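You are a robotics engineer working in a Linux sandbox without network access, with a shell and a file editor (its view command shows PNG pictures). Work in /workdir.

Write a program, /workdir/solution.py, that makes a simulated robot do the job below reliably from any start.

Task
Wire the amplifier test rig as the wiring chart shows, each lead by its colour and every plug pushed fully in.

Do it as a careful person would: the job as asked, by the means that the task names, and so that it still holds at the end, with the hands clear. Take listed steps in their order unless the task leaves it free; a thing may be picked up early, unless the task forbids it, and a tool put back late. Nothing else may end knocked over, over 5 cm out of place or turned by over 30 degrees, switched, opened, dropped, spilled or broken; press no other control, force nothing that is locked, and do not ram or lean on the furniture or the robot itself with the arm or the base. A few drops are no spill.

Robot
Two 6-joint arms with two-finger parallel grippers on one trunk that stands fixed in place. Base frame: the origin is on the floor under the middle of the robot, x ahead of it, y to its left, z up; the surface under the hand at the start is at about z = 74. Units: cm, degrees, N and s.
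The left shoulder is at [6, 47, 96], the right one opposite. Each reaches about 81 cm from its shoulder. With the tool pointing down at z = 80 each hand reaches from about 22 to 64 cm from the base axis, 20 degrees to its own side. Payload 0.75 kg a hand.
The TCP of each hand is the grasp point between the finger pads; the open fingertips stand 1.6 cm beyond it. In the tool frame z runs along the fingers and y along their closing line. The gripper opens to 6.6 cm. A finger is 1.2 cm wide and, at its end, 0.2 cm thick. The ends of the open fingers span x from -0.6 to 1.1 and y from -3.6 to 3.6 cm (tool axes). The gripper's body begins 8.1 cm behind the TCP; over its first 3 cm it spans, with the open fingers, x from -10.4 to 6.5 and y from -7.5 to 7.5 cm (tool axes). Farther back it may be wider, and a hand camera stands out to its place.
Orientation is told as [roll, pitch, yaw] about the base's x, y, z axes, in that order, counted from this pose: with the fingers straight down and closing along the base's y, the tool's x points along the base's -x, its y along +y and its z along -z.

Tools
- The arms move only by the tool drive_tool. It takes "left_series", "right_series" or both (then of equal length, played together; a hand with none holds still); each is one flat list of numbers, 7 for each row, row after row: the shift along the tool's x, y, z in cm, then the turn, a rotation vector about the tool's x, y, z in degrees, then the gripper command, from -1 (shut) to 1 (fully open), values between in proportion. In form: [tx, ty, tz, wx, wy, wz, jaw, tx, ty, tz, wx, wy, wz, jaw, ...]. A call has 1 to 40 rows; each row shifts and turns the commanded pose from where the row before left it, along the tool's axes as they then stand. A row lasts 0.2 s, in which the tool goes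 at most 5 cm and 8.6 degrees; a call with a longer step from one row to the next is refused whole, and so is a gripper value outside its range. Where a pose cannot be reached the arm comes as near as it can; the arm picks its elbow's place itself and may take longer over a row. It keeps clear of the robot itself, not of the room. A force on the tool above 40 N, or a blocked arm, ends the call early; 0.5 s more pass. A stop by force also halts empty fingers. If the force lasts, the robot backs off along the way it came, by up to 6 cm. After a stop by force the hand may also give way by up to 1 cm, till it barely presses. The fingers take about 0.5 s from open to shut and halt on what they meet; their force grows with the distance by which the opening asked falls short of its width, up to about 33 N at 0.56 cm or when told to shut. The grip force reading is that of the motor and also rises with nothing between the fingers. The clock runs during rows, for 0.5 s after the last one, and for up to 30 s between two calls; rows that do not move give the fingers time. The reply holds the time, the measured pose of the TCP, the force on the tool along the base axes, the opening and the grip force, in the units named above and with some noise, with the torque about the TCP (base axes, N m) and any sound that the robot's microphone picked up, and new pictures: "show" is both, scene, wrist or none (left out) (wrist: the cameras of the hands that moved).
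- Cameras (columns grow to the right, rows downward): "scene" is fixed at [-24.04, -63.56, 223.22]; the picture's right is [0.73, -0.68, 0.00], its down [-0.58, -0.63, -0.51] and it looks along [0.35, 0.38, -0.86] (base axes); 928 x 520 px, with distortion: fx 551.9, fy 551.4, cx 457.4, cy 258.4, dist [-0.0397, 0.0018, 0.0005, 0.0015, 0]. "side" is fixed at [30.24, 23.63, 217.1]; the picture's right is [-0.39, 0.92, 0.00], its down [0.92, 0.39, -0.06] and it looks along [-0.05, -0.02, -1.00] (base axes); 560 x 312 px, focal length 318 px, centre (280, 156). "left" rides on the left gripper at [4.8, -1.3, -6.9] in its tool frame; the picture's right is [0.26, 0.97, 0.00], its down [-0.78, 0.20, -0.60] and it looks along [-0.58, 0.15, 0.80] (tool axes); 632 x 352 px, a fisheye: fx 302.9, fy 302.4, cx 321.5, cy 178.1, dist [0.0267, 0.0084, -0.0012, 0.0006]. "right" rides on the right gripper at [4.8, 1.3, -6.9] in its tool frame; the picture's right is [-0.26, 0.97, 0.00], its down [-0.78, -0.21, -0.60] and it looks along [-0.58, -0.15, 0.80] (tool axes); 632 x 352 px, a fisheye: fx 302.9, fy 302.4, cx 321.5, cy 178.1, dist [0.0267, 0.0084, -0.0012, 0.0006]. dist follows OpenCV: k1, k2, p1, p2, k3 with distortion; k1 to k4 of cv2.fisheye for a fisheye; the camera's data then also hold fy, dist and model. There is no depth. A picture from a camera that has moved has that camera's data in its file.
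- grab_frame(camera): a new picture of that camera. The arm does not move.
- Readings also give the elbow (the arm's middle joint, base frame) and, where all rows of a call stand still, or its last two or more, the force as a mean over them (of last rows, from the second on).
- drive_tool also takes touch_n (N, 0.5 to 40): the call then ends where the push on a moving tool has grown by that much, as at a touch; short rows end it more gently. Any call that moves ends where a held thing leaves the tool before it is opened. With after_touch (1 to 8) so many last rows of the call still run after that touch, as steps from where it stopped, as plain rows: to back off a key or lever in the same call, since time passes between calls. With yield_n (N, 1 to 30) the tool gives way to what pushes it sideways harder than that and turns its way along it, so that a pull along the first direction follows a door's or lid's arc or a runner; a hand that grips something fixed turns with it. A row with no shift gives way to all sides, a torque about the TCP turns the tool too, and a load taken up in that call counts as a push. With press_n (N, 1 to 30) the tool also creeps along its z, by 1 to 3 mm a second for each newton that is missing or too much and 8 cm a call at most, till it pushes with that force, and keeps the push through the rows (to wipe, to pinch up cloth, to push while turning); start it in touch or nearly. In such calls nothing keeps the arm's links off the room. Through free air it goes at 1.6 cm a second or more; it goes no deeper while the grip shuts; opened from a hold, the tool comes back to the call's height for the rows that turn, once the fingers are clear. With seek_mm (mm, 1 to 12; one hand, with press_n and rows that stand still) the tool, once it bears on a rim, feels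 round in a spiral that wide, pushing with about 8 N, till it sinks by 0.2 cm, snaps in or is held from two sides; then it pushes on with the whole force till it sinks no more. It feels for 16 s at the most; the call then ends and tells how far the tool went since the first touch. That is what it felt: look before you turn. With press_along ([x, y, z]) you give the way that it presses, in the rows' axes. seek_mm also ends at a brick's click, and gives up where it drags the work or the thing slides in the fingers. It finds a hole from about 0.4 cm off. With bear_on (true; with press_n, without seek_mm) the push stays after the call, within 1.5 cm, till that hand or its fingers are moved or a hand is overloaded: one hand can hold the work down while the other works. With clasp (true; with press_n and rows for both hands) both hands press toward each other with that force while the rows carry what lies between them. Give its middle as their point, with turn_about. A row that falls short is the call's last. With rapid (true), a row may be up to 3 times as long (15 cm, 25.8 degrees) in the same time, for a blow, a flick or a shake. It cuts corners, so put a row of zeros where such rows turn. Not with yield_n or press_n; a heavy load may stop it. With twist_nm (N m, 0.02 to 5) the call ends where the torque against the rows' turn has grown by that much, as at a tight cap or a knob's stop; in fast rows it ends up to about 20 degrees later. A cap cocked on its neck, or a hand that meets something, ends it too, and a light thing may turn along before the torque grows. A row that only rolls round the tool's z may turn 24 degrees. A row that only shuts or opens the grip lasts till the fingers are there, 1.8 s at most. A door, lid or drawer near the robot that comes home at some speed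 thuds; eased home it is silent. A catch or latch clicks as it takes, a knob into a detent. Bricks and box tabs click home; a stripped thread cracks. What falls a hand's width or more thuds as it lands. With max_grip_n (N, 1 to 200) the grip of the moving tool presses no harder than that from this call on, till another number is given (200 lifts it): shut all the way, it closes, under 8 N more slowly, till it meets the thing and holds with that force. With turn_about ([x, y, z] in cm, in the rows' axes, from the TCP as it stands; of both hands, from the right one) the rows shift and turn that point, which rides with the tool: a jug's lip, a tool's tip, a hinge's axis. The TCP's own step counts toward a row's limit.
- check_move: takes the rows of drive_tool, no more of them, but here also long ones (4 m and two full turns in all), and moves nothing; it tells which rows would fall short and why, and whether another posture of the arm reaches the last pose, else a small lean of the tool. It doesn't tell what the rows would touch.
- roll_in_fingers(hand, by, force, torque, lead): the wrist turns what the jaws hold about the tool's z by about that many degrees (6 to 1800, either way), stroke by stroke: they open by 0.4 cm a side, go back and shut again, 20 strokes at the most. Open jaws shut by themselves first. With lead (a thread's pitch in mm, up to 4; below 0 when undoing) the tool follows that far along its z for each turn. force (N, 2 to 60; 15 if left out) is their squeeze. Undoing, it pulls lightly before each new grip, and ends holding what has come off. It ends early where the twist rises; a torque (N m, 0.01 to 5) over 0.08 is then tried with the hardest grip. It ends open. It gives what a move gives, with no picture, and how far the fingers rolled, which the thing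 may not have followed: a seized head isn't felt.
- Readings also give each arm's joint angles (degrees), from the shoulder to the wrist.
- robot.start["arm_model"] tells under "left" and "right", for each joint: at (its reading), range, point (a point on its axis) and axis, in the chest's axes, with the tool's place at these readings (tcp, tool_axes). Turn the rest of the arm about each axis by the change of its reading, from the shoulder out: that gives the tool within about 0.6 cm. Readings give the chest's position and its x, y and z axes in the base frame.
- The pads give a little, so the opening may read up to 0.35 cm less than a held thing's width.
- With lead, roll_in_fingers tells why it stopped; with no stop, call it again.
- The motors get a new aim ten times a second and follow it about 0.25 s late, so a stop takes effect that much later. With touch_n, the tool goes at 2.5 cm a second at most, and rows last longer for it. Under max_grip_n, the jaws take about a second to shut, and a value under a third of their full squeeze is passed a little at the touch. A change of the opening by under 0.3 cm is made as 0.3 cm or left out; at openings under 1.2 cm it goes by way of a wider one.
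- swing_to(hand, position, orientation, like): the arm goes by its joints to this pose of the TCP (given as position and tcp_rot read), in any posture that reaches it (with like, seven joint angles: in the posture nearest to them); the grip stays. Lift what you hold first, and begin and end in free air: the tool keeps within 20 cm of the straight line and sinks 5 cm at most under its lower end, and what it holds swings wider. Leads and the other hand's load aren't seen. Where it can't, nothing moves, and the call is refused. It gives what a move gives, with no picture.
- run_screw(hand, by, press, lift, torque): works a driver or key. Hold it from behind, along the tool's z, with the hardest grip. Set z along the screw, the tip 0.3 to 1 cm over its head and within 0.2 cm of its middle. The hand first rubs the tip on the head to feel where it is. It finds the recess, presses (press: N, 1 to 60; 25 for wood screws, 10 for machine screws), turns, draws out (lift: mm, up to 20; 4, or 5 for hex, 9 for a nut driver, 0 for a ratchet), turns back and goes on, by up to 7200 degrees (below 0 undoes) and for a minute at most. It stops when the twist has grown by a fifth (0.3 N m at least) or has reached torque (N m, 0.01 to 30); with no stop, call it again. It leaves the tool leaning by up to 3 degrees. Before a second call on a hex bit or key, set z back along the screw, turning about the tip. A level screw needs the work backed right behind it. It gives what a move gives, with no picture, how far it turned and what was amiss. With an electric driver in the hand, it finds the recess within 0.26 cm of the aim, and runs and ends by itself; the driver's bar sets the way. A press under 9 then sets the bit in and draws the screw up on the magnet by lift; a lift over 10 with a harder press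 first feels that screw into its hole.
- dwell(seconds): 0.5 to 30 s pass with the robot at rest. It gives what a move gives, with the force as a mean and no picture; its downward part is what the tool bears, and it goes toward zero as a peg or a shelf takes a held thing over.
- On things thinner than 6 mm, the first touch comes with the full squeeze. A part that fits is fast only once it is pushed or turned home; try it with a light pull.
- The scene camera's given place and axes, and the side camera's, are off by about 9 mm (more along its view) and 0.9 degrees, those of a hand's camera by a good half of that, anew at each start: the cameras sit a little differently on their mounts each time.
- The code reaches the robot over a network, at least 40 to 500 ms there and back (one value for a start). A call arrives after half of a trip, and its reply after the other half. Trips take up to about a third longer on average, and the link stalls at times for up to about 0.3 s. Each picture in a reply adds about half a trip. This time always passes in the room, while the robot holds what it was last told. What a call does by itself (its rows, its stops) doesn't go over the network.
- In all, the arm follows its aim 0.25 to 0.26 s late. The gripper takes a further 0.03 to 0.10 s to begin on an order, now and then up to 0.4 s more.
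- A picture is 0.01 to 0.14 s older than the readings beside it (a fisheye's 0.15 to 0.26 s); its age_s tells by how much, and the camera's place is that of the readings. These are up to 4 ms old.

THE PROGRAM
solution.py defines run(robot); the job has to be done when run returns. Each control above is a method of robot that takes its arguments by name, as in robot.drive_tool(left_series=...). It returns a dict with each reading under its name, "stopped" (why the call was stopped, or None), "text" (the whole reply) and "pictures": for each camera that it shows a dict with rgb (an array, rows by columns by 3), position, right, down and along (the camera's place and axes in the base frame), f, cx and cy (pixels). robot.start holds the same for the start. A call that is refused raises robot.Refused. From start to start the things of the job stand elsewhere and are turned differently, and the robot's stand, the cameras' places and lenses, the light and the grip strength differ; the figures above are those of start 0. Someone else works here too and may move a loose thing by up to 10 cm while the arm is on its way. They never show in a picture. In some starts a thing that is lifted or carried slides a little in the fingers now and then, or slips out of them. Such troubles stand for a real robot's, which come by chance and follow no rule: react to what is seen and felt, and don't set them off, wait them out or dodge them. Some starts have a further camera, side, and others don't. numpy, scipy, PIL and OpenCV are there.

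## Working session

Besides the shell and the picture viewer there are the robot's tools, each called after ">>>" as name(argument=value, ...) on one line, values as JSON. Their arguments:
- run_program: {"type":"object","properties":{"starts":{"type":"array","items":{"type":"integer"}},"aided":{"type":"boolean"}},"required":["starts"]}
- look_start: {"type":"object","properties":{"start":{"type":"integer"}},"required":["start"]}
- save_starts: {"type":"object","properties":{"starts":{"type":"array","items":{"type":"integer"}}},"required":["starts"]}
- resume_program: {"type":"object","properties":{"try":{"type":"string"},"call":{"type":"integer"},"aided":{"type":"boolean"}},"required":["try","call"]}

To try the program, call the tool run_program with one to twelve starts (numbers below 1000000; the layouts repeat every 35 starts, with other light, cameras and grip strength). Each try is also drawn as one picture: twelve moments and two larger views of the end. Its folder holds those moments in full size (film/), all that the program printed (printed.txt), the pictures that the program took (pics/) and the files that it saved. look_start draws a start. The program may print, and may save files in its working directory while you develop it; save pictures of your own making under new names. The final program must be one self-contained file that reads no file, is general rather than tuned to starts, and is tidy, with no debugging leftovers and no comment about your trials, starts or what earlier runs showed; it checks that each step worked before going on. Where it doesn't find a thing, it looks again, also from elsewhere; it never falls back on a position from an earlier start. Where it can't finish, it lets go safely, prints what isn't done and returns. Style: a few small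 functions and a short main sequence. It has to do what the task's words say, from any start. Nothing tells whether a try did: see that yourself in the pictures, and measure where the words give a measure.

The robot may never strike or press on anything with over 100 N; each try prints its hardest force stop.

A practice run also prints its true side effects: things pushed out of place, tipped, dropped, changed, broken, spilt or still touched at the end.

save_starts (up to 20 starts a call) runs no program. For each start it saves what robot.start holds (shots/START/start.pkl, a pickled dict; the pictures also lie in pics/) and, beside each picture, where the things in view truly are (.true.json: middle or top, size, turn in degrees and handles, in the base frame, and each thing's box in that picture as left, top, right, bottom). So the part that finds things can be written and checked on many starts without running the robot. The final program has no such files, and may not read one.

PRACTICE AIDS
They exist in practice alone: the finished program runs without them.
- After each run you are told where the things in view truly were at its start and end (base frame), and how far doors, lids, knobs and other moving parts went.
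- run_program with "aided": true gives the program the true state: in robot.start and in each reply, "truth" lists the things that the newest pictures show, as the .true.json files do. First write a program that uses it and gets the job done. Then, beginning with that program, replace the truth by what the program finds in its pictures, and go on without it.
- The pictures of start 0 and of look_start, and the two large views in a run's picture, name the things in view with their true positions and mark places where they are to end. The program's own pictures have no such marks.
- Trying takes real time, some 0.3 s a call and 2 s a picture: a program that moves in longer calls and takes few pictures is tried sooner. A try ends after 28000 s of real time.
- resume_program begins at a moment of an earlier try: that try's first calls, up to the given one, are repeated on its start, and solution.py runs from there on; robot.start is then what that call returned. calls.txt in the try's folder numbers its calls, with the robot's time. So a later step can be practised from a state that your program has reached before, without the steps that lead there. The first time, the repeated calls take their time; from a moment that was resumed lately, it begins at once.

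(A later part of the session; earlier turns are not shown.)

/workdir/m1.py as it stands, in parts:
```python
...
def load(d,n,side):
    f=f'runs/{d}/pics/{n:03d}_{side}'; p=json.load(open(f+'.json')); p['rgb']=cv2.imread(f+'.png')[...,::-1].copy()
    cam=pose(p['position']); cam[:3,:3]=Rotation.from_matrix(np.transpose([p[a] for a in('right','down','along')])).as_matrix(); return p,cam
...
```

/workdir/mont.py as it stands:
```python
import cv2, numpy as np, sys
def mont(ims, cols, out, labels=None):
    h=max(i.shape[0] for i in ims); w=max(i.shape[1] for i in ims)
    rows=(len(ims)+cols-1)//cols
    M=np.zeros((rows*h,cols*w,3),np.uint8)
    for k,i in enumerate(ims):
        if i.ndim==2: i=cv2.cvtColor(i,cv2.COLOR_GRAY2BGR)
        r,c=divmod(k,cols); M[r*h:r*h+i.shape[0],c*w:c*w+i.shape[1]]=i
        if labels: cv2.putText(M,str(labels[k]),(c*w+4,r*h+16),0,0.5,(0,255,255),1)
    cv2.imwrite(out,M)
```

>>> run_program(starts=[140,141,142,143,144,145,146,147,148,149], aided=false)

```text
start 140: the program ran to its end; ended at 940 s after 534 calls; force stops 1, the hardest at 40 N; side effects: none; picture: runs/056_start140/film.png
truly, at the start (base frame, cm): patch lead middle [36.1, 70.9, 74.2]; banana plug middle [36.5, 59.5, 74.6], turned -168.0 degrees; banana plug middle [40.2, 60.3, 74.6], turned -168.0 degrees; patch lead middle [23.2, 85.1, 74.2]; banana plug middle [26.0, 74.1, 74.6], turned -156.0 degrees; banana plug middle [29.4, 75.7, 74.6], turned -156.0 degrees; patch lead middle [32.1, 69.8, 74.4]; banana plug middle [29.0, 58.7, 74.6], turned 178.0 degrees; banana plug middle [32.8, 58.6, 74.6], turned 178.0 degrees; patch lead middle [34.0, -70.1, 74.2]; jack plug middle [35.7, -60.9, 74.6], turned 8.0 degrees; jack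 plug middle [39.5, -60.4, 74.6], turned 8.0 degrees; patch lead middle [25.6, -58.8, 74.2]; banana plug middle [24.3, -47.5, 74.6], turned -3.0 degrees; banana plug middle [28.1, -47.7, 74.6], turned -3.0 degrees; patch lead middle [43.2, -60.8, 74.2]
truly, at the end (base frame, cm): patch lead middle [39.9, 30.2, 75.8]; banana plug middle [50.5, 25.9, 78.3], turned -90.0 degrees; banana plug middle [50.6, 35.2, 78.3], turned -90.0 degrees; patch lead middle [40.4, 18.3, 76.1]; banana plug middle [50.5, 21.9, 78.3], turned -90.0 degrees; banana plug middle [50.5, 14.6, 78.3], turned -91.0 degrees; patch lead middle [43.6, 25.2, 77.6]; banana plug middle [50.6, 39.6, 78.4], turned -90.0 degrees; banana plug middle [50.5, 11.0, 78.3], turned -91.0 degrees; patch lead middle [42.3, -1.6, 76.2]; jack plug middle [50.2, -9.2, 78.3], turned -91.0 degrees; jack plug middle [50.3, 6.7, 78.3], turned -90.0 degrees; patch lead middle [42.4, -8.5, 76.7]; banana plug middle [50.3, -19.5, 78.3], turned -91.0 degrees; banana plug middle [50.4, 2.5, 78.3], turned -90.0 degrees; patch lead middle [42.2, -12.3, 76.8]

start 141: the program ran to its end; ended at 848 s after 467 calls; force stops 0; side effects: none; picture: runs/056_start141/film.png
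truly, at the start (base frame, cm): patch lead middle [28.2, 63.6, 74.2]; banana plug middle [29.1, 52.2, 74.6], turned -166.0 degrees; banana plug middle [32.8, 53.2, 74.6], turned -166.0 degrees; patch lead middle [36.9, 74.8, 74.2]; banana plug middle [35.1, 63.5, 74.6], turned -179.0 degrees; banana plug middle [38.9, 63.6, 74.6], turned -179.0 degrees; patch lead middle [53.6, 73.4, 74.2]; banana plug middle [46.2, 64.7, 74.6], turned 150.0 degrees; banana plug middle [49.5, 62.7, 74.6], turned 150.0 degrees; patch lead middle [27.9, -74.5, 74.2]; jack plug middle [26.0, -63.4, 74.6], turned 0.0 degrees; jack plug middle [29.8, -63.4, 74.6], turned 0.0 degrees; patch lead middle [38.5, -74.9, 74.2]; banana plug middle [33.3, -64.4, 74.6], turned 20.0 degrees; banana plug middle [36.7, -64.2, 74.6], turned 18.0 degrees; patch lead middle [43.5, -76.4, 74.4]
truly, at the end (base frame, cm): patch lead middle [40.2, 20.2, 75.9]; banana plug middle [50.8, 15.6, 78.3], turned -91.0 degrees; banana plug middle [50.9, 24.9, 78.3], turned -91.0 degrees; patch lead middle [40.7, 8.3, 76.0]; banana plug middle [50.7, 11.6, 78.3], turned -91.0 degrees; banana plug middle [50.6, 4.2, 78.3], turned -91.0 degrees; patch lead middle [43.5, 15.0, 77.3]; banana plug middle [51.0, 29.3, 78.3], turned -90.0 degrees; banana plug middle [50.5, 0.6, 78.3], turned -91.0 degrees; patch lead middle [41.7, -11.5, 76.2]; jack plug middle [50.2, -19.6, 78.3], turned -91.0 degrees; jack plug middle [50.4, -3.6, 78.3], turned -90.0 degrees; patch lead middle [41.9, -18.8, 76.9]; banana plug middle [50.1, -29.9, 78.3], turned -91.0 degrees; banana plug middle [50.4, -7.8, 78.3], turned -90.0 degrees; patch lead middle [42.9, -22.4, 76.6]

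start 142: the program ran to its end; ended at 975 s after 536 calls; force stops 2, the hardest at 40 N; side effects: none; picture: runs/056_start142/film.png
truly, at the start (base frame, cm): patch lead middle [32.6, 77.5, 74.2]; banana plug middle [33.4, 65.7, 74.6], turned -173.0 degrees; banana plug middle [36.7, 67.4, 74.6], turned -166.0 degrees; patch lead middle [29.2, 68.4, 74.2]; banana plug middle [28.0, 57.0, 74.6], turned -175.0 degrees; banana plug middle [31.8, 57.4, 74.6], turned -174.0 degrees; patch lead middle [41.5, 77.8, 74.2]; banana plug middle [42.0, 66.4, 74.6], turned -167.0 degrees; banana plug middle [45.8, 67.2, 74.6], turned -167.0 degrees; patch lead middle [27.2, -63.4, 74.2]; jack plug middle [24.3, -52.5, 74.6], turned 6.0 degrees; jack plug middle [28.0, -52.2, 74.6], turned 6.0 degrees; patch lead middle [35.2, -74.2, 74.2]; banana plug middle [33.5, -63.3, 74.6], turned -10.0 degrees; banana plug middle [37.3, -64.0, 74.6], turned -10.0 degrees; patch lead middle [41.1, -66.0, 74.2]
truly, at the end (base frame, cm): patch lead middle [39.9, 25.3, 75.9]; banana plug middle [50.5, 21.2, 78.3], turned -90.0 degrees; banana plug middle [50.5, 30.5, 78.3], turned -90.0 degrees; patch lead middle [40.4, 13.6, 76.0]; banana plug middle [50.5, 17.2, 78.3], turned -90.0 degrees; banana plug middle [50.4, 9.8, 78.3], turned -91.0 degrees; patch lead middle [43.8, 20.4, 77.6]; banana plug middle [50.4, 34.8, 78.3], turned -90.0 degrees; banana plug middle [50.4, 6.2, 78.3], turned -91.0 degrees; patch lead middle [41.7, -5.9, 76.2]; jack plug middle [50.2, -14.0, 78.3], turned -91.0 degrees; jack plug middle [50.3, 1.9, 78.3], turned -90.0 degrees; patch lead middle [43.3, -13.6, 76.8]; banana plug middle [50.3, -24.3, 78.3], turned -91.0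 degrees; banana plug middle [50.4, -2.2, 78.3], turned -90.0 degrees; patch lead middle [41.9, -16.9, 76.8]

start 143: the program ran to its end; ended at 1388 s after 710 calls; force stops 3, the hardest at 40 N; side effects: none; picture: runs/056_start143/film.png
truly, at the start (base frame, cm): patch lead middle [37.4, 67.5, 74.2]; banana plug middle [34.5, 55.9, 74.6], turned 170.0 degrees; banana plug middle [38.5, 56.9, 74.6], turned 171.0 degrees; patch lead middle [23.3, 70.5, 74.2]; banana plug middle [25.9, 59.4, 74.6], turned -157.0 degrees; banana plug middle [29.4, 60.9, 74.6], turned -157.0 degrees; patch lead middle [43.4, 69.6, 74.2]; banana plug middle [41.9, 58.6, 74.6], turned -178.0 degrees; banana plug middle [45.1, 58.0, 74.6], turned -179.0 degrees; patch lead middle [24.5, -72.8, 74.2]; jack plug middle [25.9, -61.6, 74.6], turned -16.0 degrees; jack plug middle [29.5, -62.7, 74.6], turned -16.0 degrees; patch lead middle [32.8, -77.5, 74.2]; banana plug middle [33.6, -66.1, 74.6], turned -14.0 degrees; banana plug middle [37.3, -67.0, 74.6], turned -14.0 degrees; patch lead middle [40.9, -78.2, 74.2]
truly, at the end (base frame, cm): patch lead middle [40.0, 19.8, 75.9]; banana plug middle [50.6, 15.0, 78.3], turned -91.0 degrees; banana plug middle [50.7, 24.3, 78.3], turned -90.0 degrees; patch lead middle [40.4, 7.7, 76.1]; banana plug middle [50.6, 11.0, 78.3], turned -90.0 degrees; banana plug middle [50.4, 3.7, 78.3], turned -91.0 degrees; patch lead middle [44.3, 13.6, 78.3]; banana plug middle [50.3, 0.0, 78.3], turned -90.0 degrees; banana plug middle [50.7, 28.7, 78.3], turned -75.0 degrees; patch lead middle [41.6, -12.1, 76.2]; jack plug middle [50.2, -20.1, 78.3], turned -91.0 degrees; jack plug middle [50.3, -4.2, 78.3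], turned -90.0 degrees; patch lead middle [42.0, -19.4, 76.8]; banana plug middle [50.2, -30.4, 78.3], turned -91.0 degrees; banana plug middle [50.4, -8.4, 78.3], turned -90.0 degrees; patch lead middle [42.8, -23.0, 76.6]

start 144: the program ran to its end; ended at 989 s after 575 calls; force stops 0; side effects: none; picture: runs/056_start144/film.png
truly, at the start (base frame, cm): patch lead middle [38.6, 68.8, 74.2]; banana plug middle [31.1, 60.3, 74.6], turned 149.0 degrees; banana plug middle [34.4, 58.3, 74.6], turned 149.0 degrees; patch lead middle [26.9, 80.2, 74.2]; banana plug middle [25.0, 69.0, 74.6], turned 180.0 degrees; banana plug middle [28.8, 69.0, 74.6], turned 180.0 degrees; patch lead middle [44.0, 83.7, 74.2]; banana plug middle [40.3, 72.8, 74.6], turned 169.0 degrees; banana plug middle [44.0, 72.4, 74.6], turned 171.0 degrees; patch lead middle [25.5, -61.7, 74.2]; jack plug middle [26.5, -50.5, 74.6], turned -15.0 degrees; jack plug middle [30.1, -51.4, 74.6], turned -15.0 degrees; patch lead middle [35.7, -61.7, 74.2]; banana plug middle [34.3, -50.4, 74.6], turned -3.0 degrees; banana plug middle [38.1, -50.6, 74.6], turned -3.0 degrees; patch lead middle [44.4, -68.3, 74.2]
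truly, at the end (base frame, cm): patch lead middle [39.8, 29.3, 75.8]; banana plug middle [50.4, 25.2, 78.3], turned -90.0 degrees; banana plug middle [50.4, 34.5, 78.4], turned -90.0 degrees; patch lead middle [40.4, 17.6, 76.0]; banana plug middle [50.5, 21.2, 78.3], turned -90.0 degrees; banana plug middle [50.4, 13.8, 78.3], turned -90.0 degrees; patch lead middle [43.8, 24.4, 77.8]; banana plug middle [50.5, 38.9, 78.4], turned -90.0 degrees; banana plug middle [50.4, 10.2, 78.3], turned -91.0 degrees; patch lead middle [41.7, -1.9, 76.1]; jack plug middle [50.3, -10.0, 78.3], turned -91.0 degrees; jack plug middle [50.3, 6.0, 78.3], turned -90.0 degrees; patch lead middle [42.2, -9.3, 76.8]; banana plug middle [50.2, -20.3, 78.3], turned -91.0 degrees; banana plug middle [50.3, 1.8, 78.3], turned -90.0 degrees; patch lead middle [42.2, -13.1, 76.8]

start 145: the program ran to its end; ended at 930 s after 485 calls; force stops 2, the hardest at 40 N; side effects: none; picture: runs/056_start145/film.png
truly, at the start (base frame, cm): patch lead middle [33.0, 61.8, 74.2]; banana plug middle [35.6, 50.7, 74.6], turned -157.0 degrees; banana plug middle [39.1, 52.2, 74.6], turned -157.0 degrees; patch lead middle [22.6, 60.1, 74.2]; banana plug middle [25.4, 49.1, 74.6], turned -156.0 degrees; banana plug middle [28.9, 50.6, 74.6], turned -156.0 degrees; patch lead middle [46.6, 69.9, 74.2]; banana plug middle [41.1, 60.0, 74.6], turned 160.0 degrees; banana plug middle [44.6, 58.7, 74.6], turned 160.0 degrees; patch lead middle [25.5, -80.0, 74.3]; jack plug middle [26.6, -69.3, 74.6], turned -16.0 degrees; jack plug middle [30.3, -70.4, 74.6], turned -16.0 degrees; patch lead middle [33.4, -74.4, 74.2]; banana plug middle [34.1, -63.0, 74.6], turned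 -13.0 degrees; banana plug middle [37.8, -63.9, 74.6], turned -13.0 degrees; patch lead middle [43.5, -76.3, 74.2]
truly, at the end (base frame, cm): patch lead middle [40.0, 19.5, 75.9]; banana plug middle [50.6, 15.0, 78.3], turned -91.0 degrees; banana plug middle [50.8, 24.3, 78.3], turned -91.0 degrees; patch lead middle [40.5, 7.6, 76.0]; banana plug middle [50.6, 11.0, 78.3], turned -91.0 degrees; banana plug middle [50.5, 3.6, 78.3], turned -91.0 degrees; patch lead middle [43.5, 14.4, 77.4]; banana plug middle [50.8, 28.7, 78.3], turned -90.0 degrees; banana plug middle [50.4, 0.0, 78.3], turned -91.0 degrees; patch lead middle [42.3, -13.1, 76.5]; jack plug middle [50.0, -20.2, 78.3], turned -91.0 degrees; jack plug middle [50.2, -4.2, 78.3], turned -90.0 degrees; patch lead middle [41.9, -19.4, 76.9]; banana plug middle [49.9, -30.5, 78.3], turned -91.0 degrees; banana plug middle [50.3, -8.4, 78.3], turned -91.0 degrees; patch lead middle [41.9, -23.2, 76.8]

start 146: the program ran to its end; ended at 1010 s after 576 calls; force stops 1, the hardest at 40 N; side effects: none; picture: runs/056_start146/film.png
truly, at the start (base frame, cm): patch lead middle [23.0, 62.9, 74.6]; banana plug middle [27.5, 52.8, 74.6], turned -149.0 degrees; banana plug middle [30.7, 54.8, 74.6], turned -149.0 degrees; patch lead middle [28.1, 71.1, 74.2]; banana plug middle [21.1, 62.1, 74.6], turned 152.0 degrees; banana plug middle [24.5, 60.3, 74.6], turned 152.0 degrees; patch lead middle [40.7, 72.9, 74.2]; banana plug middle [34.8, 63.2, 74.6], turned 158.0 degrees; banana plug middle [38.3, 61.8, 74.6], turned 158.0 degrees; patch lead middle [21.6, -74.7, 74.2]; jack plug middle [21.2, -65.3, 74.6], turned 9.0 degrees; jack plug middle [24.9, -64.7, 74.6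], turned 9.0 degrees; patch lead middle [28.9, -72.9, 74.2]; banana plug middle [29.3, -61.6, 74.6], turned -12.0 degrees; banana plug middle [33.0, -62.3, 74.6], turned -12.0 degrees; patch lead middle [39.1, -70.2, 74.2]
truly, at the end (base frame, cm): patch lead middle [36.8, 21.3, 76.2]; banana plug middle [45.7, 20.9, 78.3], turned -90.0 degrees; banana plug middle [45.7, 30.2, 78.3], turned -90.0 degrees; patch lead middle [36.2, 16.0, 77.0]; banana plug middle [45.6, 9.5, 78.3], turned -90.0 degrees; banana plug middle [45.7, 16.9, 78.3], turned -90.0 degrees; patch lead middle [38.8, 20.4, 77.4]; banana plug middle [45.6, 34.6, 78.3], turned -90.0 degrees; banana plug middle [45.4, 5.9, 78.3], turned -91.0 degrees; patch lead middle [38.4, -6.6, 76.4]; jack plug middle [45.5, 1.7, 78.3], turned 90.0 degrees; jack plug middle [45.3, -14.3, 78.3], turned -91.0 degrees; patch lead middle [37.2, -13.6, 76.8]; banana plug middle [45.3, -24.6, 78.3], turned -91.0 degrees; banana plug middle [45.5, -2.5, 78.3], turned -90.0 degrees; patch lead middle [37.3, -17.3, 76.8]

start 147: the program ran to its end; ended at 1156 s after 576 calls; force stops 3, the hardest at 40 N; side effects: none; picture: runs/056_start147/film.png
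truly, at the start (base frame, cm): patch lead middle [27.5, 55.3, 74.2]; banana plug middle [24.8, 44.2, 74.6], turned 180.0 degrees; banana plug middle [28.6, 44.2, 74.6], turned 180.0 degrees; patch lead middle [17.3, 69.9, 74.1]; banana plug middle [20.4, 59.0, 74.6], turned -154.0 degrees; banana plug middle [23.9, 60.6, 74.6], turned -154.0 degrees; patch lead middle [46.0, 62.7, 74.2]; banana plug middle [38.1, 54.5, 74.6], turned 145.0 degrees; banana plug middle [41.2, 52.3, 74.6], turned 145.0 degrees; patch lead middle [22.6, -79.5, 74.2]; jack plug middle [21.4, -68.3, 74.6], turned -4.0 degrees; jack plug middle [25.2, -68.5, 74.6], turned -4.0 degrees; patch lead middle [30.8, -78.3, 74.2]; banana plug middle [29.4, -67.0, 74.6], turned -3.0 degrees; banana plug middle [33.2, -67.1, 74.6], turned -3.0 degrees; patch lead middle [38.5, -81.3, 74.2]
truly, at the end (base frame, cm): patch lead middle [35.3, 14.8, 75.9]; banana plug middle [45.9, 9.7, 78.3], turned -91.0 degrees; banana plug middle [46.0, 19.0, 78.3], turned -91.0 degrees; patch lead middle [36.0, 2.7, 76.3]; banana plug middle [45.7, -1.7, 78.3], turned -91.0 degrees; banana plug middle [45.8, 5.7, 78.3], turned -91.0 degrees; patch lead middle [38.7, 9.2, 77.6]; banana plug middle [46.1, 23.4, 78.3], turned -90.0 degrees; banana plug middle [45.6, -5.2, 78.3], turned -91.0 degrees; patch lead middle [37.5, -17.6, 76.1]; jack plug middle [45.5, -9.5, 78.3], turned -91.0 degrees; jack plug middle [45.3, -25.4, 78.3], turned -91.0 degrees; patch lead middle [37.8, -24.4, 76.5]; banana plug middle [45.2, -35.7, 78.3], turned -91.0 degrees; banana plug middle [45.5, -13.7, 78.3], turned -90.0 degrees; patch lead middle [37.9, -28.2, 76.6]

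start 148: the program ran to its end; ended at 973 s after 537 calls; force stops 1, the hardest at 40 N; side effects: none; picture: runs/056_start148/film.png
truly, at the start (base frame, cm): patch lead middle [32.8, 65.0, 74.2]; banana plug middle [25.0, 56.8, 74.6], turned 146.0 degrees; banana plug middle [28.1, 54.7, 74.6], turned 146.0 degrees; patch lead middle [26.5, 75.7, 74.2]; banana plug middle [20.3, 66.1, 74.6], turned 157.0 degrees; banana plug middle [23.8, 64.7, 74.6], turned 157.0 degrees; patch lead middle [38.0, 79.8, 74.2]; banana plug middle [35.3, 68.8, 74.6], turned 176.0 degrees; banana plug middle [39.0, 68.5, 74.6], turned 176.0 degrees; patch lead middle [23.5, -66.1, 74.2]; jack plug middle [20.6, -55.2, 74.6], turned 5.0 degrees; jack plug middle [24.4, -54.8, 74.6], turned 5.0 degrees; patch lead middle [30.2, -67.6, 74.2]; banana plug middle [28.4, -56.4, 74.6], turned 0.0 degrees; banana plug middle [32.2, -56.4, 74.6], turned 0.0 degrees; patch lead middle [38.3, -74.6, 74.2]
truly, at the end (base frame, cm): patch lead middle [35.1, 25.0, 75.9]; banana plug middle [45.8, 20.4, 78.3], turned -90.0 degrees; banana plug middle [45.7, 29.7, 78.3], turned -90.0 degrees; patch lead middle [36.1, 13.7, 76.3]; banana plug middle [45.7, 9.0, 78.3], turned -90.0 degrees; banana plug middle [45.8, 16.4, 78.3], turned -90.0 degrees; patch lead middle [38.5, 19.8, 77.5]; banana plug middle [45.8, 34.1, 78.3], turned -90.0 degrees; banana plug middle [45.7, 5.5, 78.3], turned -91.0 degrees; patch lead middle [37.6, -6.1, 76.1]; jack plug middle [45.5, 1.2, 78.3], turned -90.0 degrees; jack plug middle [45.5, -14.8, 78.3], turned -90.0 degrees; patch lead middle [37.3, -14.0, 76.8]; banana plug middle [45.5, -25.0, 78.3], turned -91.0 degrees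; banana plug middle [45.6, -3.0, 78.3], turned -90.0 degrees; patch lead middle [37.4, -17.9, 77.1]

start 149: the program ran to its end; ended at 898 s after 544 calls; force stops 0; side effects: none; picture: runs/056_start149/film.png
truly, at the start (base frame, cm): patch lead middle [27.2, 62.6, 74.2]; banana plug middle [30.4, 51.8, 74.6], turned -154.0 degrees; banana plug middle [33.9, 53.4, 74.6], turned -154.0 degrees; patch lead middle [17.0, 74.7, 74.1]; banana plug middle [22.2, 64.6, 74.6], turned -143.0 degrees; banana plug middle [25.2, 66.8, 74.6], turned -143.0 degrees; patch lead middle [35.1, 79.2, 74.2]; banana plug middle [36.0, 67.8, 74.6], turned -166.0 degrees; banana plug middle [39.7, 68.7, 74.6], turned -166.0 degrees; patch lead middle [19.6, -65.5, 74.2]; jack plug middle [20.6, -54.3, 74.6], turned -15.0 degrees; jack plug middle [24.3, -55.3, 74.6], turned -15.0 degrees; patch lead middle [29.9, -68.0, 74.2]; banana plug middle [28.2, -56.7, 74.6], turned -1.0 degrees; banana plug middle [32.0, -56.8, 74.6], turned -1.0 degrees; patch lead middle [39.2, -67.3, 74.2]
truly, at the end (base frame, cm): patch lead middle [34.8, 25.2, 75.9]; banana plug middle [45.4, 20.5, 78.3], turned -90.0 degrees; banana plug middle [45.6, 29.8, 78.3], turned -90.0 degrees; patch lead middle [35.8, 13.6, 76.4]; banana plug middle [45.5, 9.1, 78.3], turned -90.0 degrees; banana plug middle [45.5, 16.5, 78.3], turned -90.0 degrees; patch lead middle [38.3, 19.8, 77.6]; banana plug middle [45.6, 34.2, 78.3], turned -90.0 degrees; banana plug middle [45.5, 5.5, 78.3], turned -91.0 degrees; patch lead middle [37.0, -6.2, 76.3]; jack plug middle [45.3, 1.3, 78.3], turned -90.0 degrees; jack plug middle [45.3, -14.7, 78.3], turned -90.0 degrees; patch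 lead middle [37.0, -13.9, 76.9]; banana plug middle [45.2, -25.0, 78.3], turned -91.0 degrees; banana plug middle [45.4, -2.9, 78.3], turned -90.0 degrees; patch lead middle [37.1, -17.7, 76.8]
```

```bash
cd /workdir && for s in 140 141 142 143 144 145 146 147 148 149; do echo "== $s"; cat runs/056_start$s/printed.txt | head -30; done; cat g3.py; python g3.py 056
```

```text
== 140
== 141
== 142
== 143
== 144
== 145
== 146
== 147
== 148
== 149
import sys,glob,cv2,numpy as np,json
from mont import mont
run=sys.argv[1]; ims=[];lab=[]
for d in sorted(glob.glob(f'runs/{run}_start*')):
    F=sorted(glob.glob(d+'/pics/*_right.png'),key=lambda f:int(f.split('/')[-1].split('_')[0]))
    best=None
    for f in F[::-1]:
        p=json.load(open(f[:-4]+'.json'))['position']
        if 89<p[2]<95.5: best=f;break
    a=cv2.imread(best)[::-1,::-1][60:,60:]
    ims.append(cv2.resize(np.clip((a/255.)**.8*255,0,255).astype(np.uint8),None,fx=.9,fy=.9,interpolation=cv2.INTER_AREA)); lab.append(d.split('start')[1]+' '+best.split('/')[-1])
mont(ims,3,'v/a.png',lab)
```

View /workdir/v/a.png

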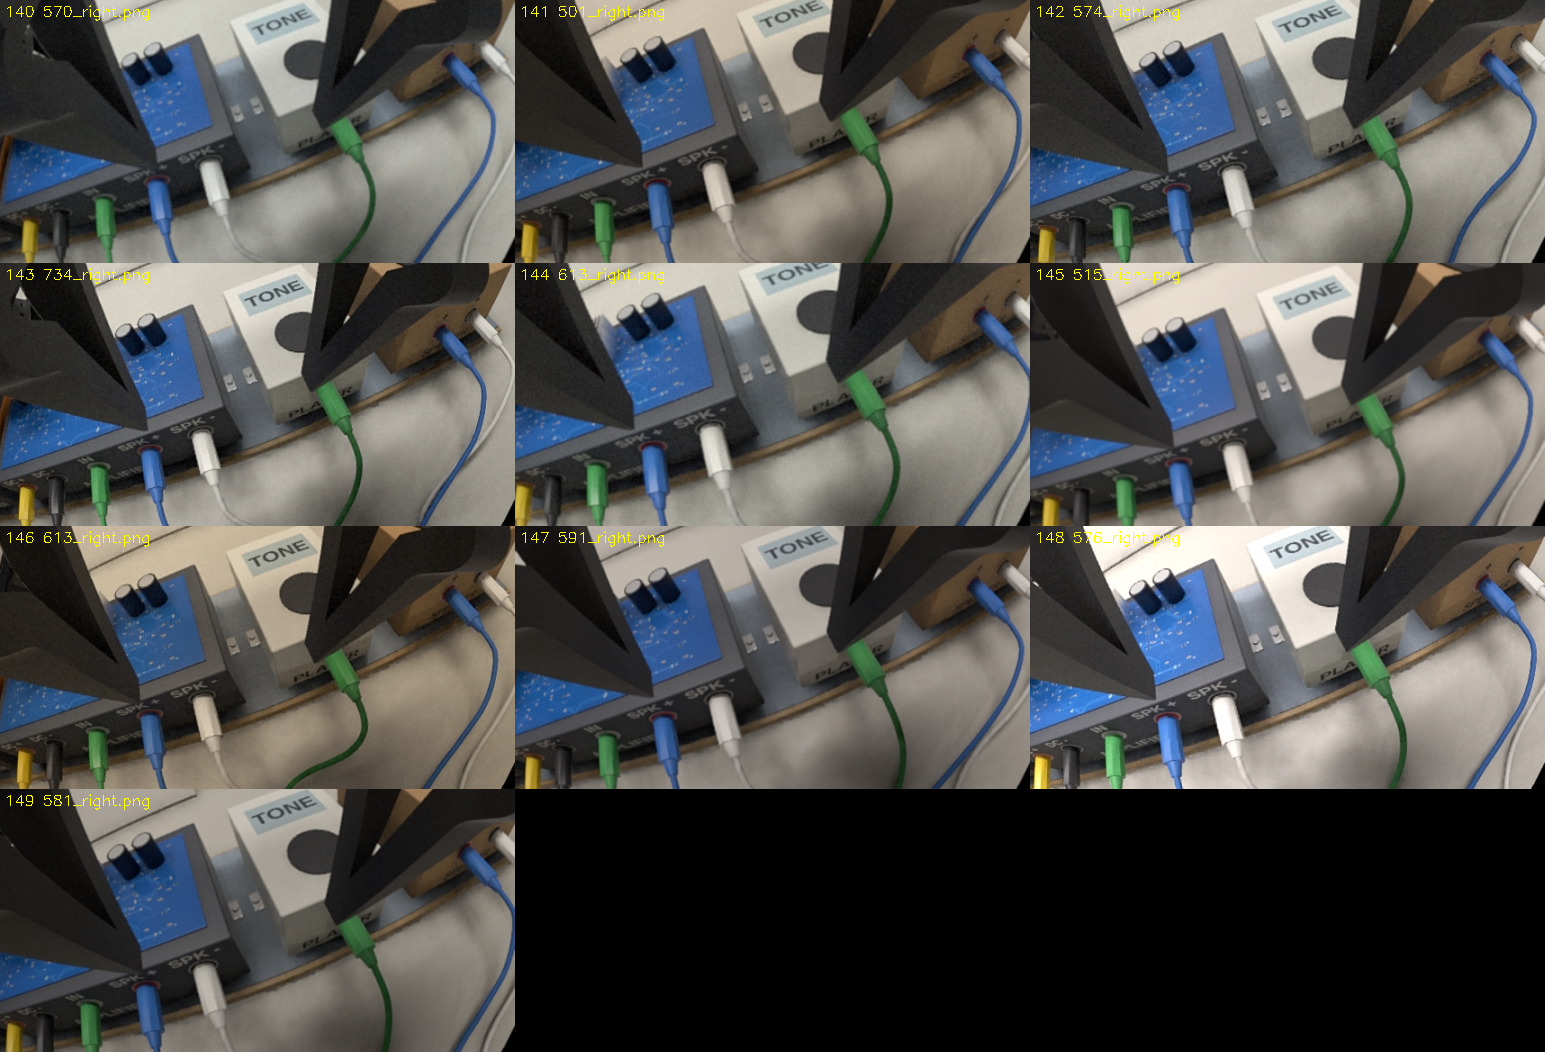

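View /workdir/runs/056_start143/film.png

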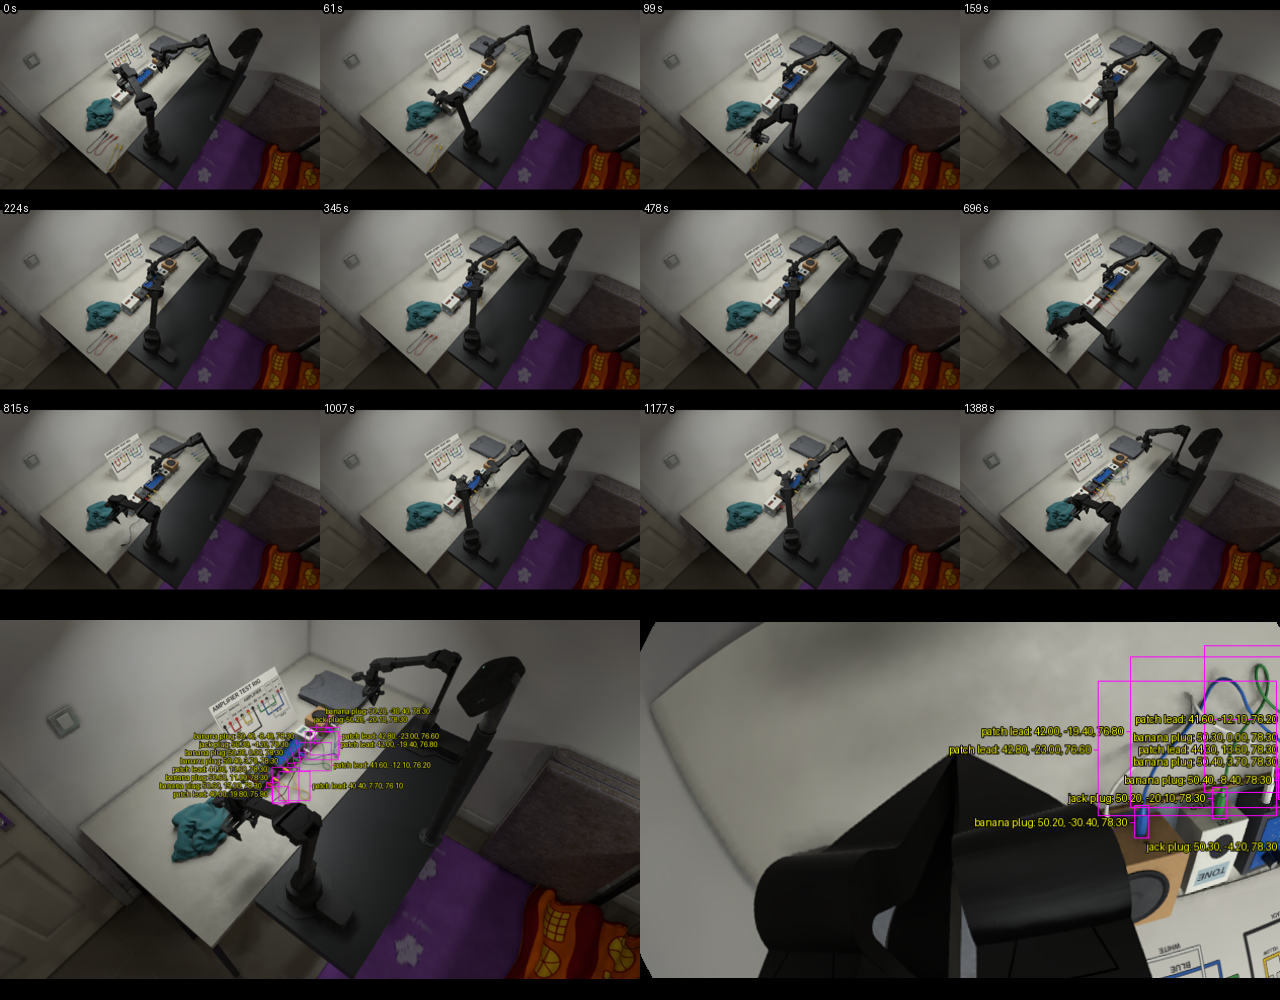

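```bash
cd /workdir && ls runs/056_start143 && head -c 1500 runs/056_start143/calls.txt; echo; cat pv2.py; ls *.py | tr '\n' ' '
```

```text
calls.txt
film
film.png
pics
printed.txt
solution.py
1 1.0 s swing_to
2 2.1 s swing_to
3 5.2 s drive_tool
4 8.8 s drive_tool
5 18.6 s drive_tool
6 23.5 s drive_tool
7 27.6 s drive_tool
8 32.2 s drive_tool
9 36.7 s drive_tool
10 40.6 s drive_tool
11 43.0 s drive_tool
12 46.0 s drive_tool
13 47.6 s drive_tool
14 48.9 s drive_tool
15 51.2 s drive_tool
16 52.6 s drive_tool
17 54.9 s drive_tool
18 57.0 s drive_tool
19 59.0 s drive_tool
20 60.7 s drive_tool
21 62.2 s drive_tool
22 64.6 s drive_tool
23 68.0 s drive_tool
24 70.8 s drive_tool
25 72.5 s drive_tool
26 74.2 s drive_tool
27 76.3 s drive_tool
28 78.2 s drive_tool
29 79.7 s drive_tool
30 80.6 s check_move
31 81.0 s check_move
32 81.4 s check_move
33 84.7 s drive_tool
34 86.4 s drive_tool
35 88.1 s drive_tool
36 89.6 s drive_tool
37 91.2 s drive_tool
38 92.5 s drive_tool
39 93.8 s drive_tool
40 95.7 s drive_tool
41 97.3 s drive_tool
42 98.8 s drive_tool
43 102.1 s drive_tool
44 104.3 s drive_tool
45 108.0 s drive_tool
46 111.7 s drive_tool
47 113.8 s drive_tool
48 115.7 s drive_tool
49 117.5 s drive_tool
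50 118.9 s drive_tool
51 120.6 s drive_tool
52 122.3 s drive_tool
53 124.0 s drive_tool
54 125.3 s drive_tool
55 127.8 s drive_tool
56 129.0 s drive_tool
57 131.0 s drive_tool
58 132.8 s drive_tool
59 134.4 s drive_tool
60 135.9 s drive_tool
61 137.6 s drive_tool
62 139.3 s drive_tool
63 141.9 s drive_tool
64 143.2 s drive_tool
65 145.1 s drive_tool
66 146.4 s drive_tool
67 149.6 s drive_tool
68 152.3 s drive_tool
69 153.9 s drive_tool
70 155.3 s drive_tool
71 157.2 s drive_to
import sys,glob,json,cv2,numpy as np
from mont import mont
d='runs/'+sys.argv[1]; side=sys.argv[2]; a,b=int(sys.argv[3]),int(sys.argv[4]); out=sys.argv[5] if len(sys.argv)>5 else 'v/a.png'; sc=float(sys.argv[6]) if len(sys.argv)>6 else .62
T={int(l.split()[0]):l.split()[1] for l in open(d+'/calls.txt')}
ims=[];lab=[]
for f in sorted(glob.glob(f'{d}/pics/*_{side}.png'),key=lambda f:int(f.split('/')[-1].split('_')[0])):
    n=int(f.split('/')[-1].split('_')[0])
    if a<=n<=b:
        p=json.load(open(f[:-4]+'.json'))['position']
        im=cv2.imread(f)[::-1,::-1]
        ims.append(cv2.resize(np.clip((im/255.)**.8*255,0,255).astype(np.uint8),None,fx=sc,fy=sc,interpolation=cv2.INTER_AREA)); lab.append(f'{n} t{T.get(n)} {np.round(p,1).tolist()}')
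print(len(ims)); mont(ims,int(2.5/sc),out,lab)
a1.py a2.py a3.py a4.py a5.py a6.py a7.py b1.py b2.py b3.py b4.py b5.py b6.py ba.py base.py build.py c1.py c2.py c3.py cal.py cam.py cr.py cr2.py cr3.py d1.py dev.py dry.py e1.py e2.py e3.py e4.py e5.py e6.py ed.py exp.py exp_054.py exp_order.py fake.py final_052.py final_056.py fm.py g1.py g2.py g3.py h1.py h2.py h3.py h4.py h5.py h6.py harvest.py hv2.py k1.py k2.py k3.py kin.py lg.py lib.py m1.py m2.py m3.py m4.py mont.py ov.py p1.py pv.py pv2.py q1.py q2.py q3.py q4.py q5.py q6.py q7.py q8.py q9.py r1.py replay.py s1.py s2.py s3.py s4.py show.py sm.py solution.py st.py t1.py t10.py t11.py t2.py t3.py t4.py t5.py t6.py t7.py t8.py t9.py tr.py trk.py w1.py w2.py w3.py w4.py w5.py w6.py xb.py xq.py z1.py z2.py z3.py zoom.py 
```

```bash
cd /workdir && cat > /tmp/line.py <<'E'
import numpy as np
D={140:[(50.5,25.9),(50.6,35.2),(50.5,21.9),(50.5,14.6),(50.6,39.6),(50.5,11.0),(50.2,-9.2),(50.3,6.7),(50.3,-19.5),(50.4,2.5)],
141:[(50.8,15.6),(50.9,24.9),(50.7,11.6),(50.6,4.2),(51.0,29.3),(50.5,.6),(50.2,-19.6),(50.4,-3.6),(50.1,-29.9),(50.4,-7.8)],
142:[(50.5,21.2),(50.5,30.5),(50.5,17.2),(50.4,9.8),(50.4,34.8),(50.4,6.2),(50.2,-14),(50.3,1.9),(50.3,-24.3),(50.4,-2.2)],
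143:[(50.6,15),(50.7,24.3),(50.6,11),(50.4,3.7),(50.7,28.7),(50.3,0),(50.2,-20.1),(50.3,-4.2),(50.2,-30.4),(50.4,-8.4)],
144:[(50.4,25.2),(50.4,34.5),(50.5,21.2),(50.4,13.8),(50.5,38.9),(50.4,10.2),(50.3,-10),(50.3,6),(50.2,-20.3),(50.3,1.8)],
145:[(50.6,15),(50.8,24.3),(50.6,11),(50.5,3.6),(50.8,28.7),(50.4,0),(50,-20.2),(50.2,-4.2),(49.9,-30.5),(50.3,-8.4)],
146:[(45.7,20.9),(45.7,30.2),(45.7,16.9),(45.6,9.5),(45.6,34.6),(45.4,5.9),(45.3,-14.3),(45.5,1.7),(45.3,-24.6),(45.5,-2.5)],
147:[(45.9,9.7),(46,19),(45.8,5.7),(45.7,-1.7),(46.1,23.4),(45.6,-5.2),(45.3,-25.4),(45.5,-9.5),(45.2,-35.7),(45.5,-13.7)],
148:[(45.8,20.4),(45.7,29.7),(45.8,16.4),(45.7,9),(45.8,34.1),(45.7,5.5),(45.5,-14.8),(45.5,1.2),(45.5,-25),(45.6,-3)],
149:[(45.4,20.5),(45.6,29.8),(45.5,16.5),(45.5,9.1),(45.6,34.2),(45.5,5.5),(45.3,-14.7),(45.3,1.3),(45.2,-25),(45.4,-2.9)]}
print('      red   red   yel   yel   blk   blk   jack  jack  blue  blue')
for s,p in D.items():
    p=np.array(p); b=[0,1,2,3,4,5,8,9]
    k=np.polyfit(p[b,1],p[b,0],1); r=p[:,0]-np.polyval(k,p[:,1])
    print(s,' '.join(f'{v:+.2f}' for v in r))
E
python /tmp/line.py
```

```text
      red   red   yel   yel   blk   blk   jack  jack  blue  blue
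140 -0.04 +0.02 -0.02 +0.02 -0.00 +0.04 -0.16 -0.14 -0.01 -0.02
141 +0.03 -0.01 -0.01 +0.00 +0.02 -0.04 -0.03 -0.08 +0.02 -0.01
142 +0.05 +0.02 +0.06 -0.02 -0.09 -0.01 -0.15 -0.10 -0.03 +0.01
143 +0.02 +0.04 +0.06 -0.07 -0.00 -0.14 -0.05 -0.10 +0.04 +0.04
144 -0.03 -0.07 +0.09 +0.02 +0.01 +0.04 +0.03 -0.04 -0.02 -0.02
145 -0.03 +0.02 +0.03 +0.04 -0.05 -0.00 -0.09 -0.14 -0.03 +0.03
146 +0.07 +0.01 +0.10 +0.05 -0.12 -0.13 -0.09 +0.00 -0.03 +0.03
147 +0.03 -0.01 -0.01 +0.00 +0.02 -0.04 -0.03 -0.08 +0.02 -0.01
148 +0.05 -0.09 +0.07 +0.01 -0.01 +0.03 -0.07 -0.15 -0.02 -0.03
149 -0.12 +0.02 +0.00 +0.05 -0.00 +0.07 -0.01 -0.10 -0.04 +0.02
```

```bash
cd /workdir && cat > g4.py <<'E'
import sys,glob,cv2,numpy as np,json
from mont import mont
run=sys.argv[1]; ims=[];lab=[]
for d in sorted(glob.glob(f'runs/{run}_start*')):
    F=sorted(glob.glob(d+'/pics/*_right.png'),key=lambda f:int(f.split('/')[-1].split('_')[0]))
    print(d,[(f.split('/')[-1].split('_')[0],np.round(json.load(open(f[:-4]+'.json'))['position'],0).astype(int).tolist()) for f in F[-14:]])
E
python g4.py 056 | head -4; ls runs/056_start143/film; grep -n "^def " solution.py | tail -50
```

```text
runs/056_start140 [('477', [26, 2, 89]), ('485', [30, 2, 85]), ('492', [31, -2, 92]), ('495', [27, -50, 103]), ('504', [27, -50, 104]), ('506', [39, -59, 85]), ('518', [25, -23, 90]), ('526', [30, -23, 84]), ('534', [32, -28, 92]), ('542', [29, -43, 104]), ('545', [31, -43, 86]), ('556', [25, -1, 89]), ('564', [30, -1, 85]), ('570', [31, -5, 92])]
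runs/056_start141 [('417', [25, -7, 90]), ('425', [29, -7, 85]), ('432', [30, -11, 92]), ('434', [27, -60, 104]), ('437', [27, -60, 104]), ('439', [40, -75, 85]), ('452', [24, -37, 88]), ('460', [28, -37, 83]), ('469', [30, -38, 92]), ('472', [28, -54, 104]), ('475', [30, -53, 86]), ('486', [25, -11, 90]), ('494', [30, -10, 85]), ('501', [30, -15, 92])]
runs/056_start142 [('469', [24, -2, 89]), ('478', [28, -2, 85]), ('483', [29, -6, 92]), ('485', [27, -54, 104]), ('507', [27, -54, 104]), ('510', [37, -65, 85]), ('522', [25, -27, 89]), ('530', [30, -28, 84]), ('537', [32, -32, 92]), ('546', [29, -47, 104]), ('548', [31, -46, 86]), ('558', [26, -5, 89]), ('566', [30, -5, 85]), ('574', [31, -10, 92])]
runs/056_start143 [('655', [24, -8, 90]), ('664', [29, -8, 85]), ('670', [30, -12, 92]), ('672', [27, -60, 104]), ('674', [28, -60, 104]), ('676', [38, -76, 85]), ('688', [23, -39, 88]), ('697', [28, -38, 83]), ('704', [30, -39, 92]), ('706', [28, -54, 104]), ('709', [29, -54, 87]), ('719', [25, -11, 90]), ('727', [30, -11, 85]), ('734', [30, -16, 92])]
00_0s.png
01_61s.png
02_99s.png
03_159s.png
04_224s.png
05_345s.png
06_478s.png
07_696s.png
08_815s.png
09_1007s.png
10_1177s.png
11_1388s.png
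643:def rise(*arms, height=13):
653:def first_lean(arm, make, leans, elbow=35):
679:def mirrored(arm, position, roll=0, pitch=0, yaw=0):
683:def find_mounts(arms):
698:def fit_rig(view, guess, span, spread):
705:def calibrate(bench, sightings):
723:def survey(bench):
744:def sight_rig(bench, arm, span=1.5):
754:def close_up(bench, arm):
762:def locate_rig(bench, arm):
774:def park(*arms):
781:def finger_at(rig, position, pitch, roll):
786:def ends_of(rig):
790:def contact(bench, arm, out):
800:def with_ends(rig, left, right):
805:def shove(bench, arms, out, goal):
827:def slide_rig(bench, wanted, short=2):
842:def hook_over(bench, arm, socket):
859:def brace(bench, arm, socket, more=0):
885:def loose(bench, view, plugs):
898:def search(bench, arm, colour, near):
912:def arm_for(bench, colour):
916:def store(bench, arm):
921:def next_lead(bench, colours):
928:def gripping(pitch, roll=0):
935:def over(arm, plug, back, pitch, roll):
941:def choose_grip(bench, arm, plug, grips):
955:def look_closely(bench, arm, plug, grips):
974:def take(arm, plug, back, pitch, roll):
996:def let_go(arm):
1004:def resting_place(bench, arm, colour):
1009:def put_down(bench, arm, colour):
1023:def take_cable(bench, arm, colour, spot, yaw):
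1037:def haul_in(bench, arm, colour):
1058:def holding_at(arm, rig, socket, x, y=0, z=0):
1067:def is_tall(socket):
1071:def carry(bench, arm, socket, first):
1087:def present(bench, arm, socket, slack):
1100:def depth(bench, arm):
1107:def line_up(arm, goal, way):
1116:def press(bench, arm, socket, pushes, wiggle=()):
1128:def set_in(bench, arm, socket):
1148:def move_grip(bench, arm, socket, shoulder, opening, way):
1158:def press_from_behind(bench, arm, socket):
1176:def shorten_lever(bench, arm, socket):
1193:def plug_in(bench, arm, socket):
1209:def inspect(bench, arm, socket):
1215:def fetch(bench, arm, colour, socket, near):
1230:def connect(bench, colour, socket):
1258:def run(robot):
```

```bash
cd /workdir && sed -n 1,60p solution.py; echo ...; sed -n 1130,1272p solution.py
```

```text
"""Wire the amplifier test rig with two soft arms and their hand cameras.

The rig stands loose and slides before a plug goes home. It is therefore slid to where one hand
can hold it from behind while the other presses the plugs in, and is then put back.
Poses are 4 x 4 matrices, in cm. Rig frame: origin on the table under the middle of the front
faces, x into the sockets, z up. Plug frame: origin at the body's rear shoulder, x to the pin.
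"""
from collections import namedtuple
from contextlib import suppress
from itertools import compress, product

import cv2
import numpy as np
from numpy.linalg import inv, norm
from scipy.optimize import least_squares
from scipy.spatial.transform import Rotation

TABLE = 74.0
TIME_LIMIT = 1800
SOCKET_Z = 4.24
SOCKETS = {'supply -': 31.72, 'supply +': 27.31, '10A': 17.99, 'COM': 13.98, 'DC +': 6.55, 'DC -': 2.97,
           'IN': -1.24, 'SPK +': -5.42, 'SPK -': -9.02, 'OUT': -17.22, 'speaker +': -27.48,
           'speaker -': -31.48}
CHART = {'yellow': ('COM', 'DC +'), 'red': ('10A', 'supply +'), 'black': ('supply -', 'DC -'),
         'green': ('OUT', 'IN'), 'blue': ('speaker +', 'SPK +'), 'white': ('speaker -', 'SPK -')}
# Left side, right side, top, back and colour of each unit on the rig's board.
UNITS = [(35.5, 23.53, 8.16, 10.56, (150, 145, 128)), (20.74, 11.21, 6.18, 10.72, (45, 43, 42)),
         (8.7, -11.19, 6.18, 9.84, (45, 43, 42)), (-13.7, -20.67, 6.14, 10.0, (150, 145, 128)),
         (-23.52, -35.4, 8.14, 10.7, (135, 100, 55))]


class Hitch(Exception):
    """A step that went wrong."""


# ---------------------------------------------------------------- geometry

def unit(v):
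    return v / (norm(v, axis=-1, keepdims=True) + 1e-12)


def pose(position=(0, 0, 0), roll=0, pitch=0, yaw=0):
    T = np.eye(4)
    T[:3, :3] = Rotation.from_euler('xyz', [roll, pitch, yaw], degrees=True).as_matrix()
    T[:3, 3] = position
    return T


def hand(position, roll=0, pitch=0, yaw=0):
    """A tool pose, with the angles counted from fingers straight down."""
    return pose(position, roll, pitch, yaw) @ np.diag([-1., 1, -1, 1])


def heading(T):
    return np.degrees(np.arctan2(T[1, 0], T[0, 0]))


def facing(tool):
    """The yaw of a tool that points roughly down."""
    return heading(tool @ pose(yaw=90)) - 90
...
    for tried, (y, z) in enumerate(((0, 0), (0, 0), (0, .3), (0, -.3), (.3, 0), (-.3, 0))):
        present(bench, arm, socket, .12 if tried else .25)
        with suppress(Hitch):
            rig = sight_rig(bench, arm)
            line_up(arm, holding_at(arm, rig, socket, RIM - .3, y, z), rig[:3, 0])
            arm.go(holding_at(arm, rig, socket, RIM + .5, y, z), push=rig[:3, 0], speed=.4)
            arm.go(holding_at(arm, rig, socket, HALF_IN, y, z), push=4 * rig[:3, 0], speed=.4)
        for push in (18, 27):
            press(bench, arm, socket, [push])
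            reached = HOME if arm.snapped else depth(bench, arm)
            if reached > HALF_IN - .35:
                return
            if reached < RIM + .4:
                break
        arm.go(holding_at(arm, bench.rig, socket, RIM - 1.5), speed=.7)
    raise Hitch('the plug does not go in')


def move_grip(bench, arm, socket, shoulder, opening, way):
    """Let a half-set plug go, and grip again where this way of (back, up) from the first grip ends."""
    arm.ease()
    rig = close_up(bench, arm)
    arm.set_jaws(opening)
    for back, up in way:
        insist(lambda: arm.go(holding_at(arm, rig, socket, shoulder - back, z=up), speed=.5))
    arm.set_jaws(0)


def press_from_behind(bench, arm, socket):
    """Press a half-set plug by its shoulder; failing that, take its body again, which shows if it is still there."""
    arm.ease()
    shoulder = min(depth(bench, arm), HALF_IN + .25)
    if shoulder > HALF_IN - .3 and not arm.snapped:
        with suppress(Hitch):
            for back in (1.95, 2.35):
                move_grip(bench, arm, socket, shoulder, 1.9, ((back + .75, 0), (back + .35, 0), (back, 0)))
                if not arm.holds():
                    break
            brace(bench, arm.other, socket, more=4 * is_tall(socket))
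            press(bench, arm, socket, (18, 27, 34, 40, 45), WIGGLE)
        if not arm.snapped:
            move_grip(bench, arm, socket, shoulder, 2.6, ((1.6, 1.2), (.7, .5), (0, 0)))
    if not (arm.snapped or shoulder > HALF_IN - .3 and arm.holds()):
        raise Hitch('the plug is not in its socket')


def shorten_lever(bench, arm, socket):
    """Leave the plug half set, swing the rig's far end in so that it can be held nearer, and take the plug again."""
    grip, far_end = arm.grip, 36 - np.clip(bench.rig[1, 3] * arm.sign, 0, 6)
    with suppress(Hitch):
        let_go(arm)
        slide_rig(bench, (39, far_end)[::arm.sign])
    rise(arm)
    arm.grip, arm.jaws = grip, 2.6
    for up in (9, 5):
        arm.go(holding_at(arm, bench.rig, socket, HALF_IN - 3, z=up), speed=3)
    with suppress(Hitch):
        brace(bench, arm.other, socket)
    move_grip(bench, arm, socket, HALF_IN, 2.6, ((2.4, 2.4), (1.6, 1.2), (.7, .5), (0, 0)))
    if not arm.holds():
        raise Hitch('the plug is not in its socket')


def plug_in(bench, arm, socket):
    """Set the held plug in its socket, press it home and let go; tells whether it snapped in."""
    arm.snapped, start = False, heading(bench.rig)
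    set_in(bench, arm, socket)
    for tried in range(6):
        if not arm.snapped and tried == 2 and (start - heading(bench.rig)) * arm.sign > 2.5:
            shorten_lever(bench, arm, socket)
        if not arm.snapped:
            press(bench, arm, socket, (24, 30, 35, 40, 45), WIGGLE)
        if not arm.snapped:
            press_from_behind(bench, arm, socket)
    with suppress(Hitch):
        let_go(arm)
    return arm.snapped


def inspect(bench, arm, socket):
    arm.jaws = 6.6
    arm.go(finger_at(bench.rig, (-2, SOCKETS[socket] + 3 * arm.sign, 12), -5, -15 * arm.sign), look=True)
    sight_rig(bench, arm)


def fetch(bench, arm, colour, socket, near):
    """Find and take a plug of this colour; tells whether it is held fit to be plugged in."""
    pitches = (-20, -15, -10) if is_tall(socket) else (-15, -8, -2)
    grips = [(0, pitch, roll) for roll in (0, 10, -10, 20, -20) for pitch in pitches]
    for plugs in search(bench, arm, colour, near):
        for choice, plug in product((grips, grips + ROUGH_GRIPS), plugs):
            with suppress(Hitch):
                where, grip = look_closely(bench, arm, plug, choice)
                take(arm, where, *grip)
                return grip in grips
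    if colour in bench.plugged.values():
        haul_in(bench, arm, colour)
    raise Hitch(f'no loose {colour} plug was found')


def connect(bench, colour, socket):
    """Put one plug of this lead into the socket, trying anew after each hitch."""
    arm, station = arm_for(bench, colour), np.clip(bench.home[0, 3] - 12, 38, 42)
    first = colour not in bench.plugged.values()
    near = store(bench, arm) if first else resting_place(bench, arm, colour)[:2, 3]
    for _ in range(5):
        if arm.time > TIME_LIMIT:
            break
        with suppress(Hitch):
            slide_rig(bench, station, short=3)
            rise(arm)
            arm.go(hand((*near, 96), pitch=15))
            brace(bench, arm.other, socket)
            if fetch(bench, arm, colour, socket, near):
                carry(bench, arm, socket, first)
                seated = plug_in(bench, arm, socket)
                bench.plugged[socket] = colour
                with suppress(Hitch):
                    inspect(bench, arm, socket)
                return seated
        with suppress(Hitch):
            if arm.grip is not None:
                near = resting_place(bench, arm, colour)[:2, 3]
                put_down(bench, arm, colour)
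            locate_rig(bench, arm)
    return False


def run(robot):
    bench, colours = Bench(robot), list(CHART)
    try:
        survey(bench)
        while colours:
            colour = next_lead(bench, colours)
            colours.remove(colour)
            for socket in CHART[colour]:
                if not connect(bench, colour, socket):
                    print(f'Not done: the {colour} lead is not fully in {socket}')
        slide_rig(bench, ends_of(bench.home))
    except Hitch as hitch:
        print('Not done:', hitch)
    with suppress(Hitch):
        park(*bench.arms)
```

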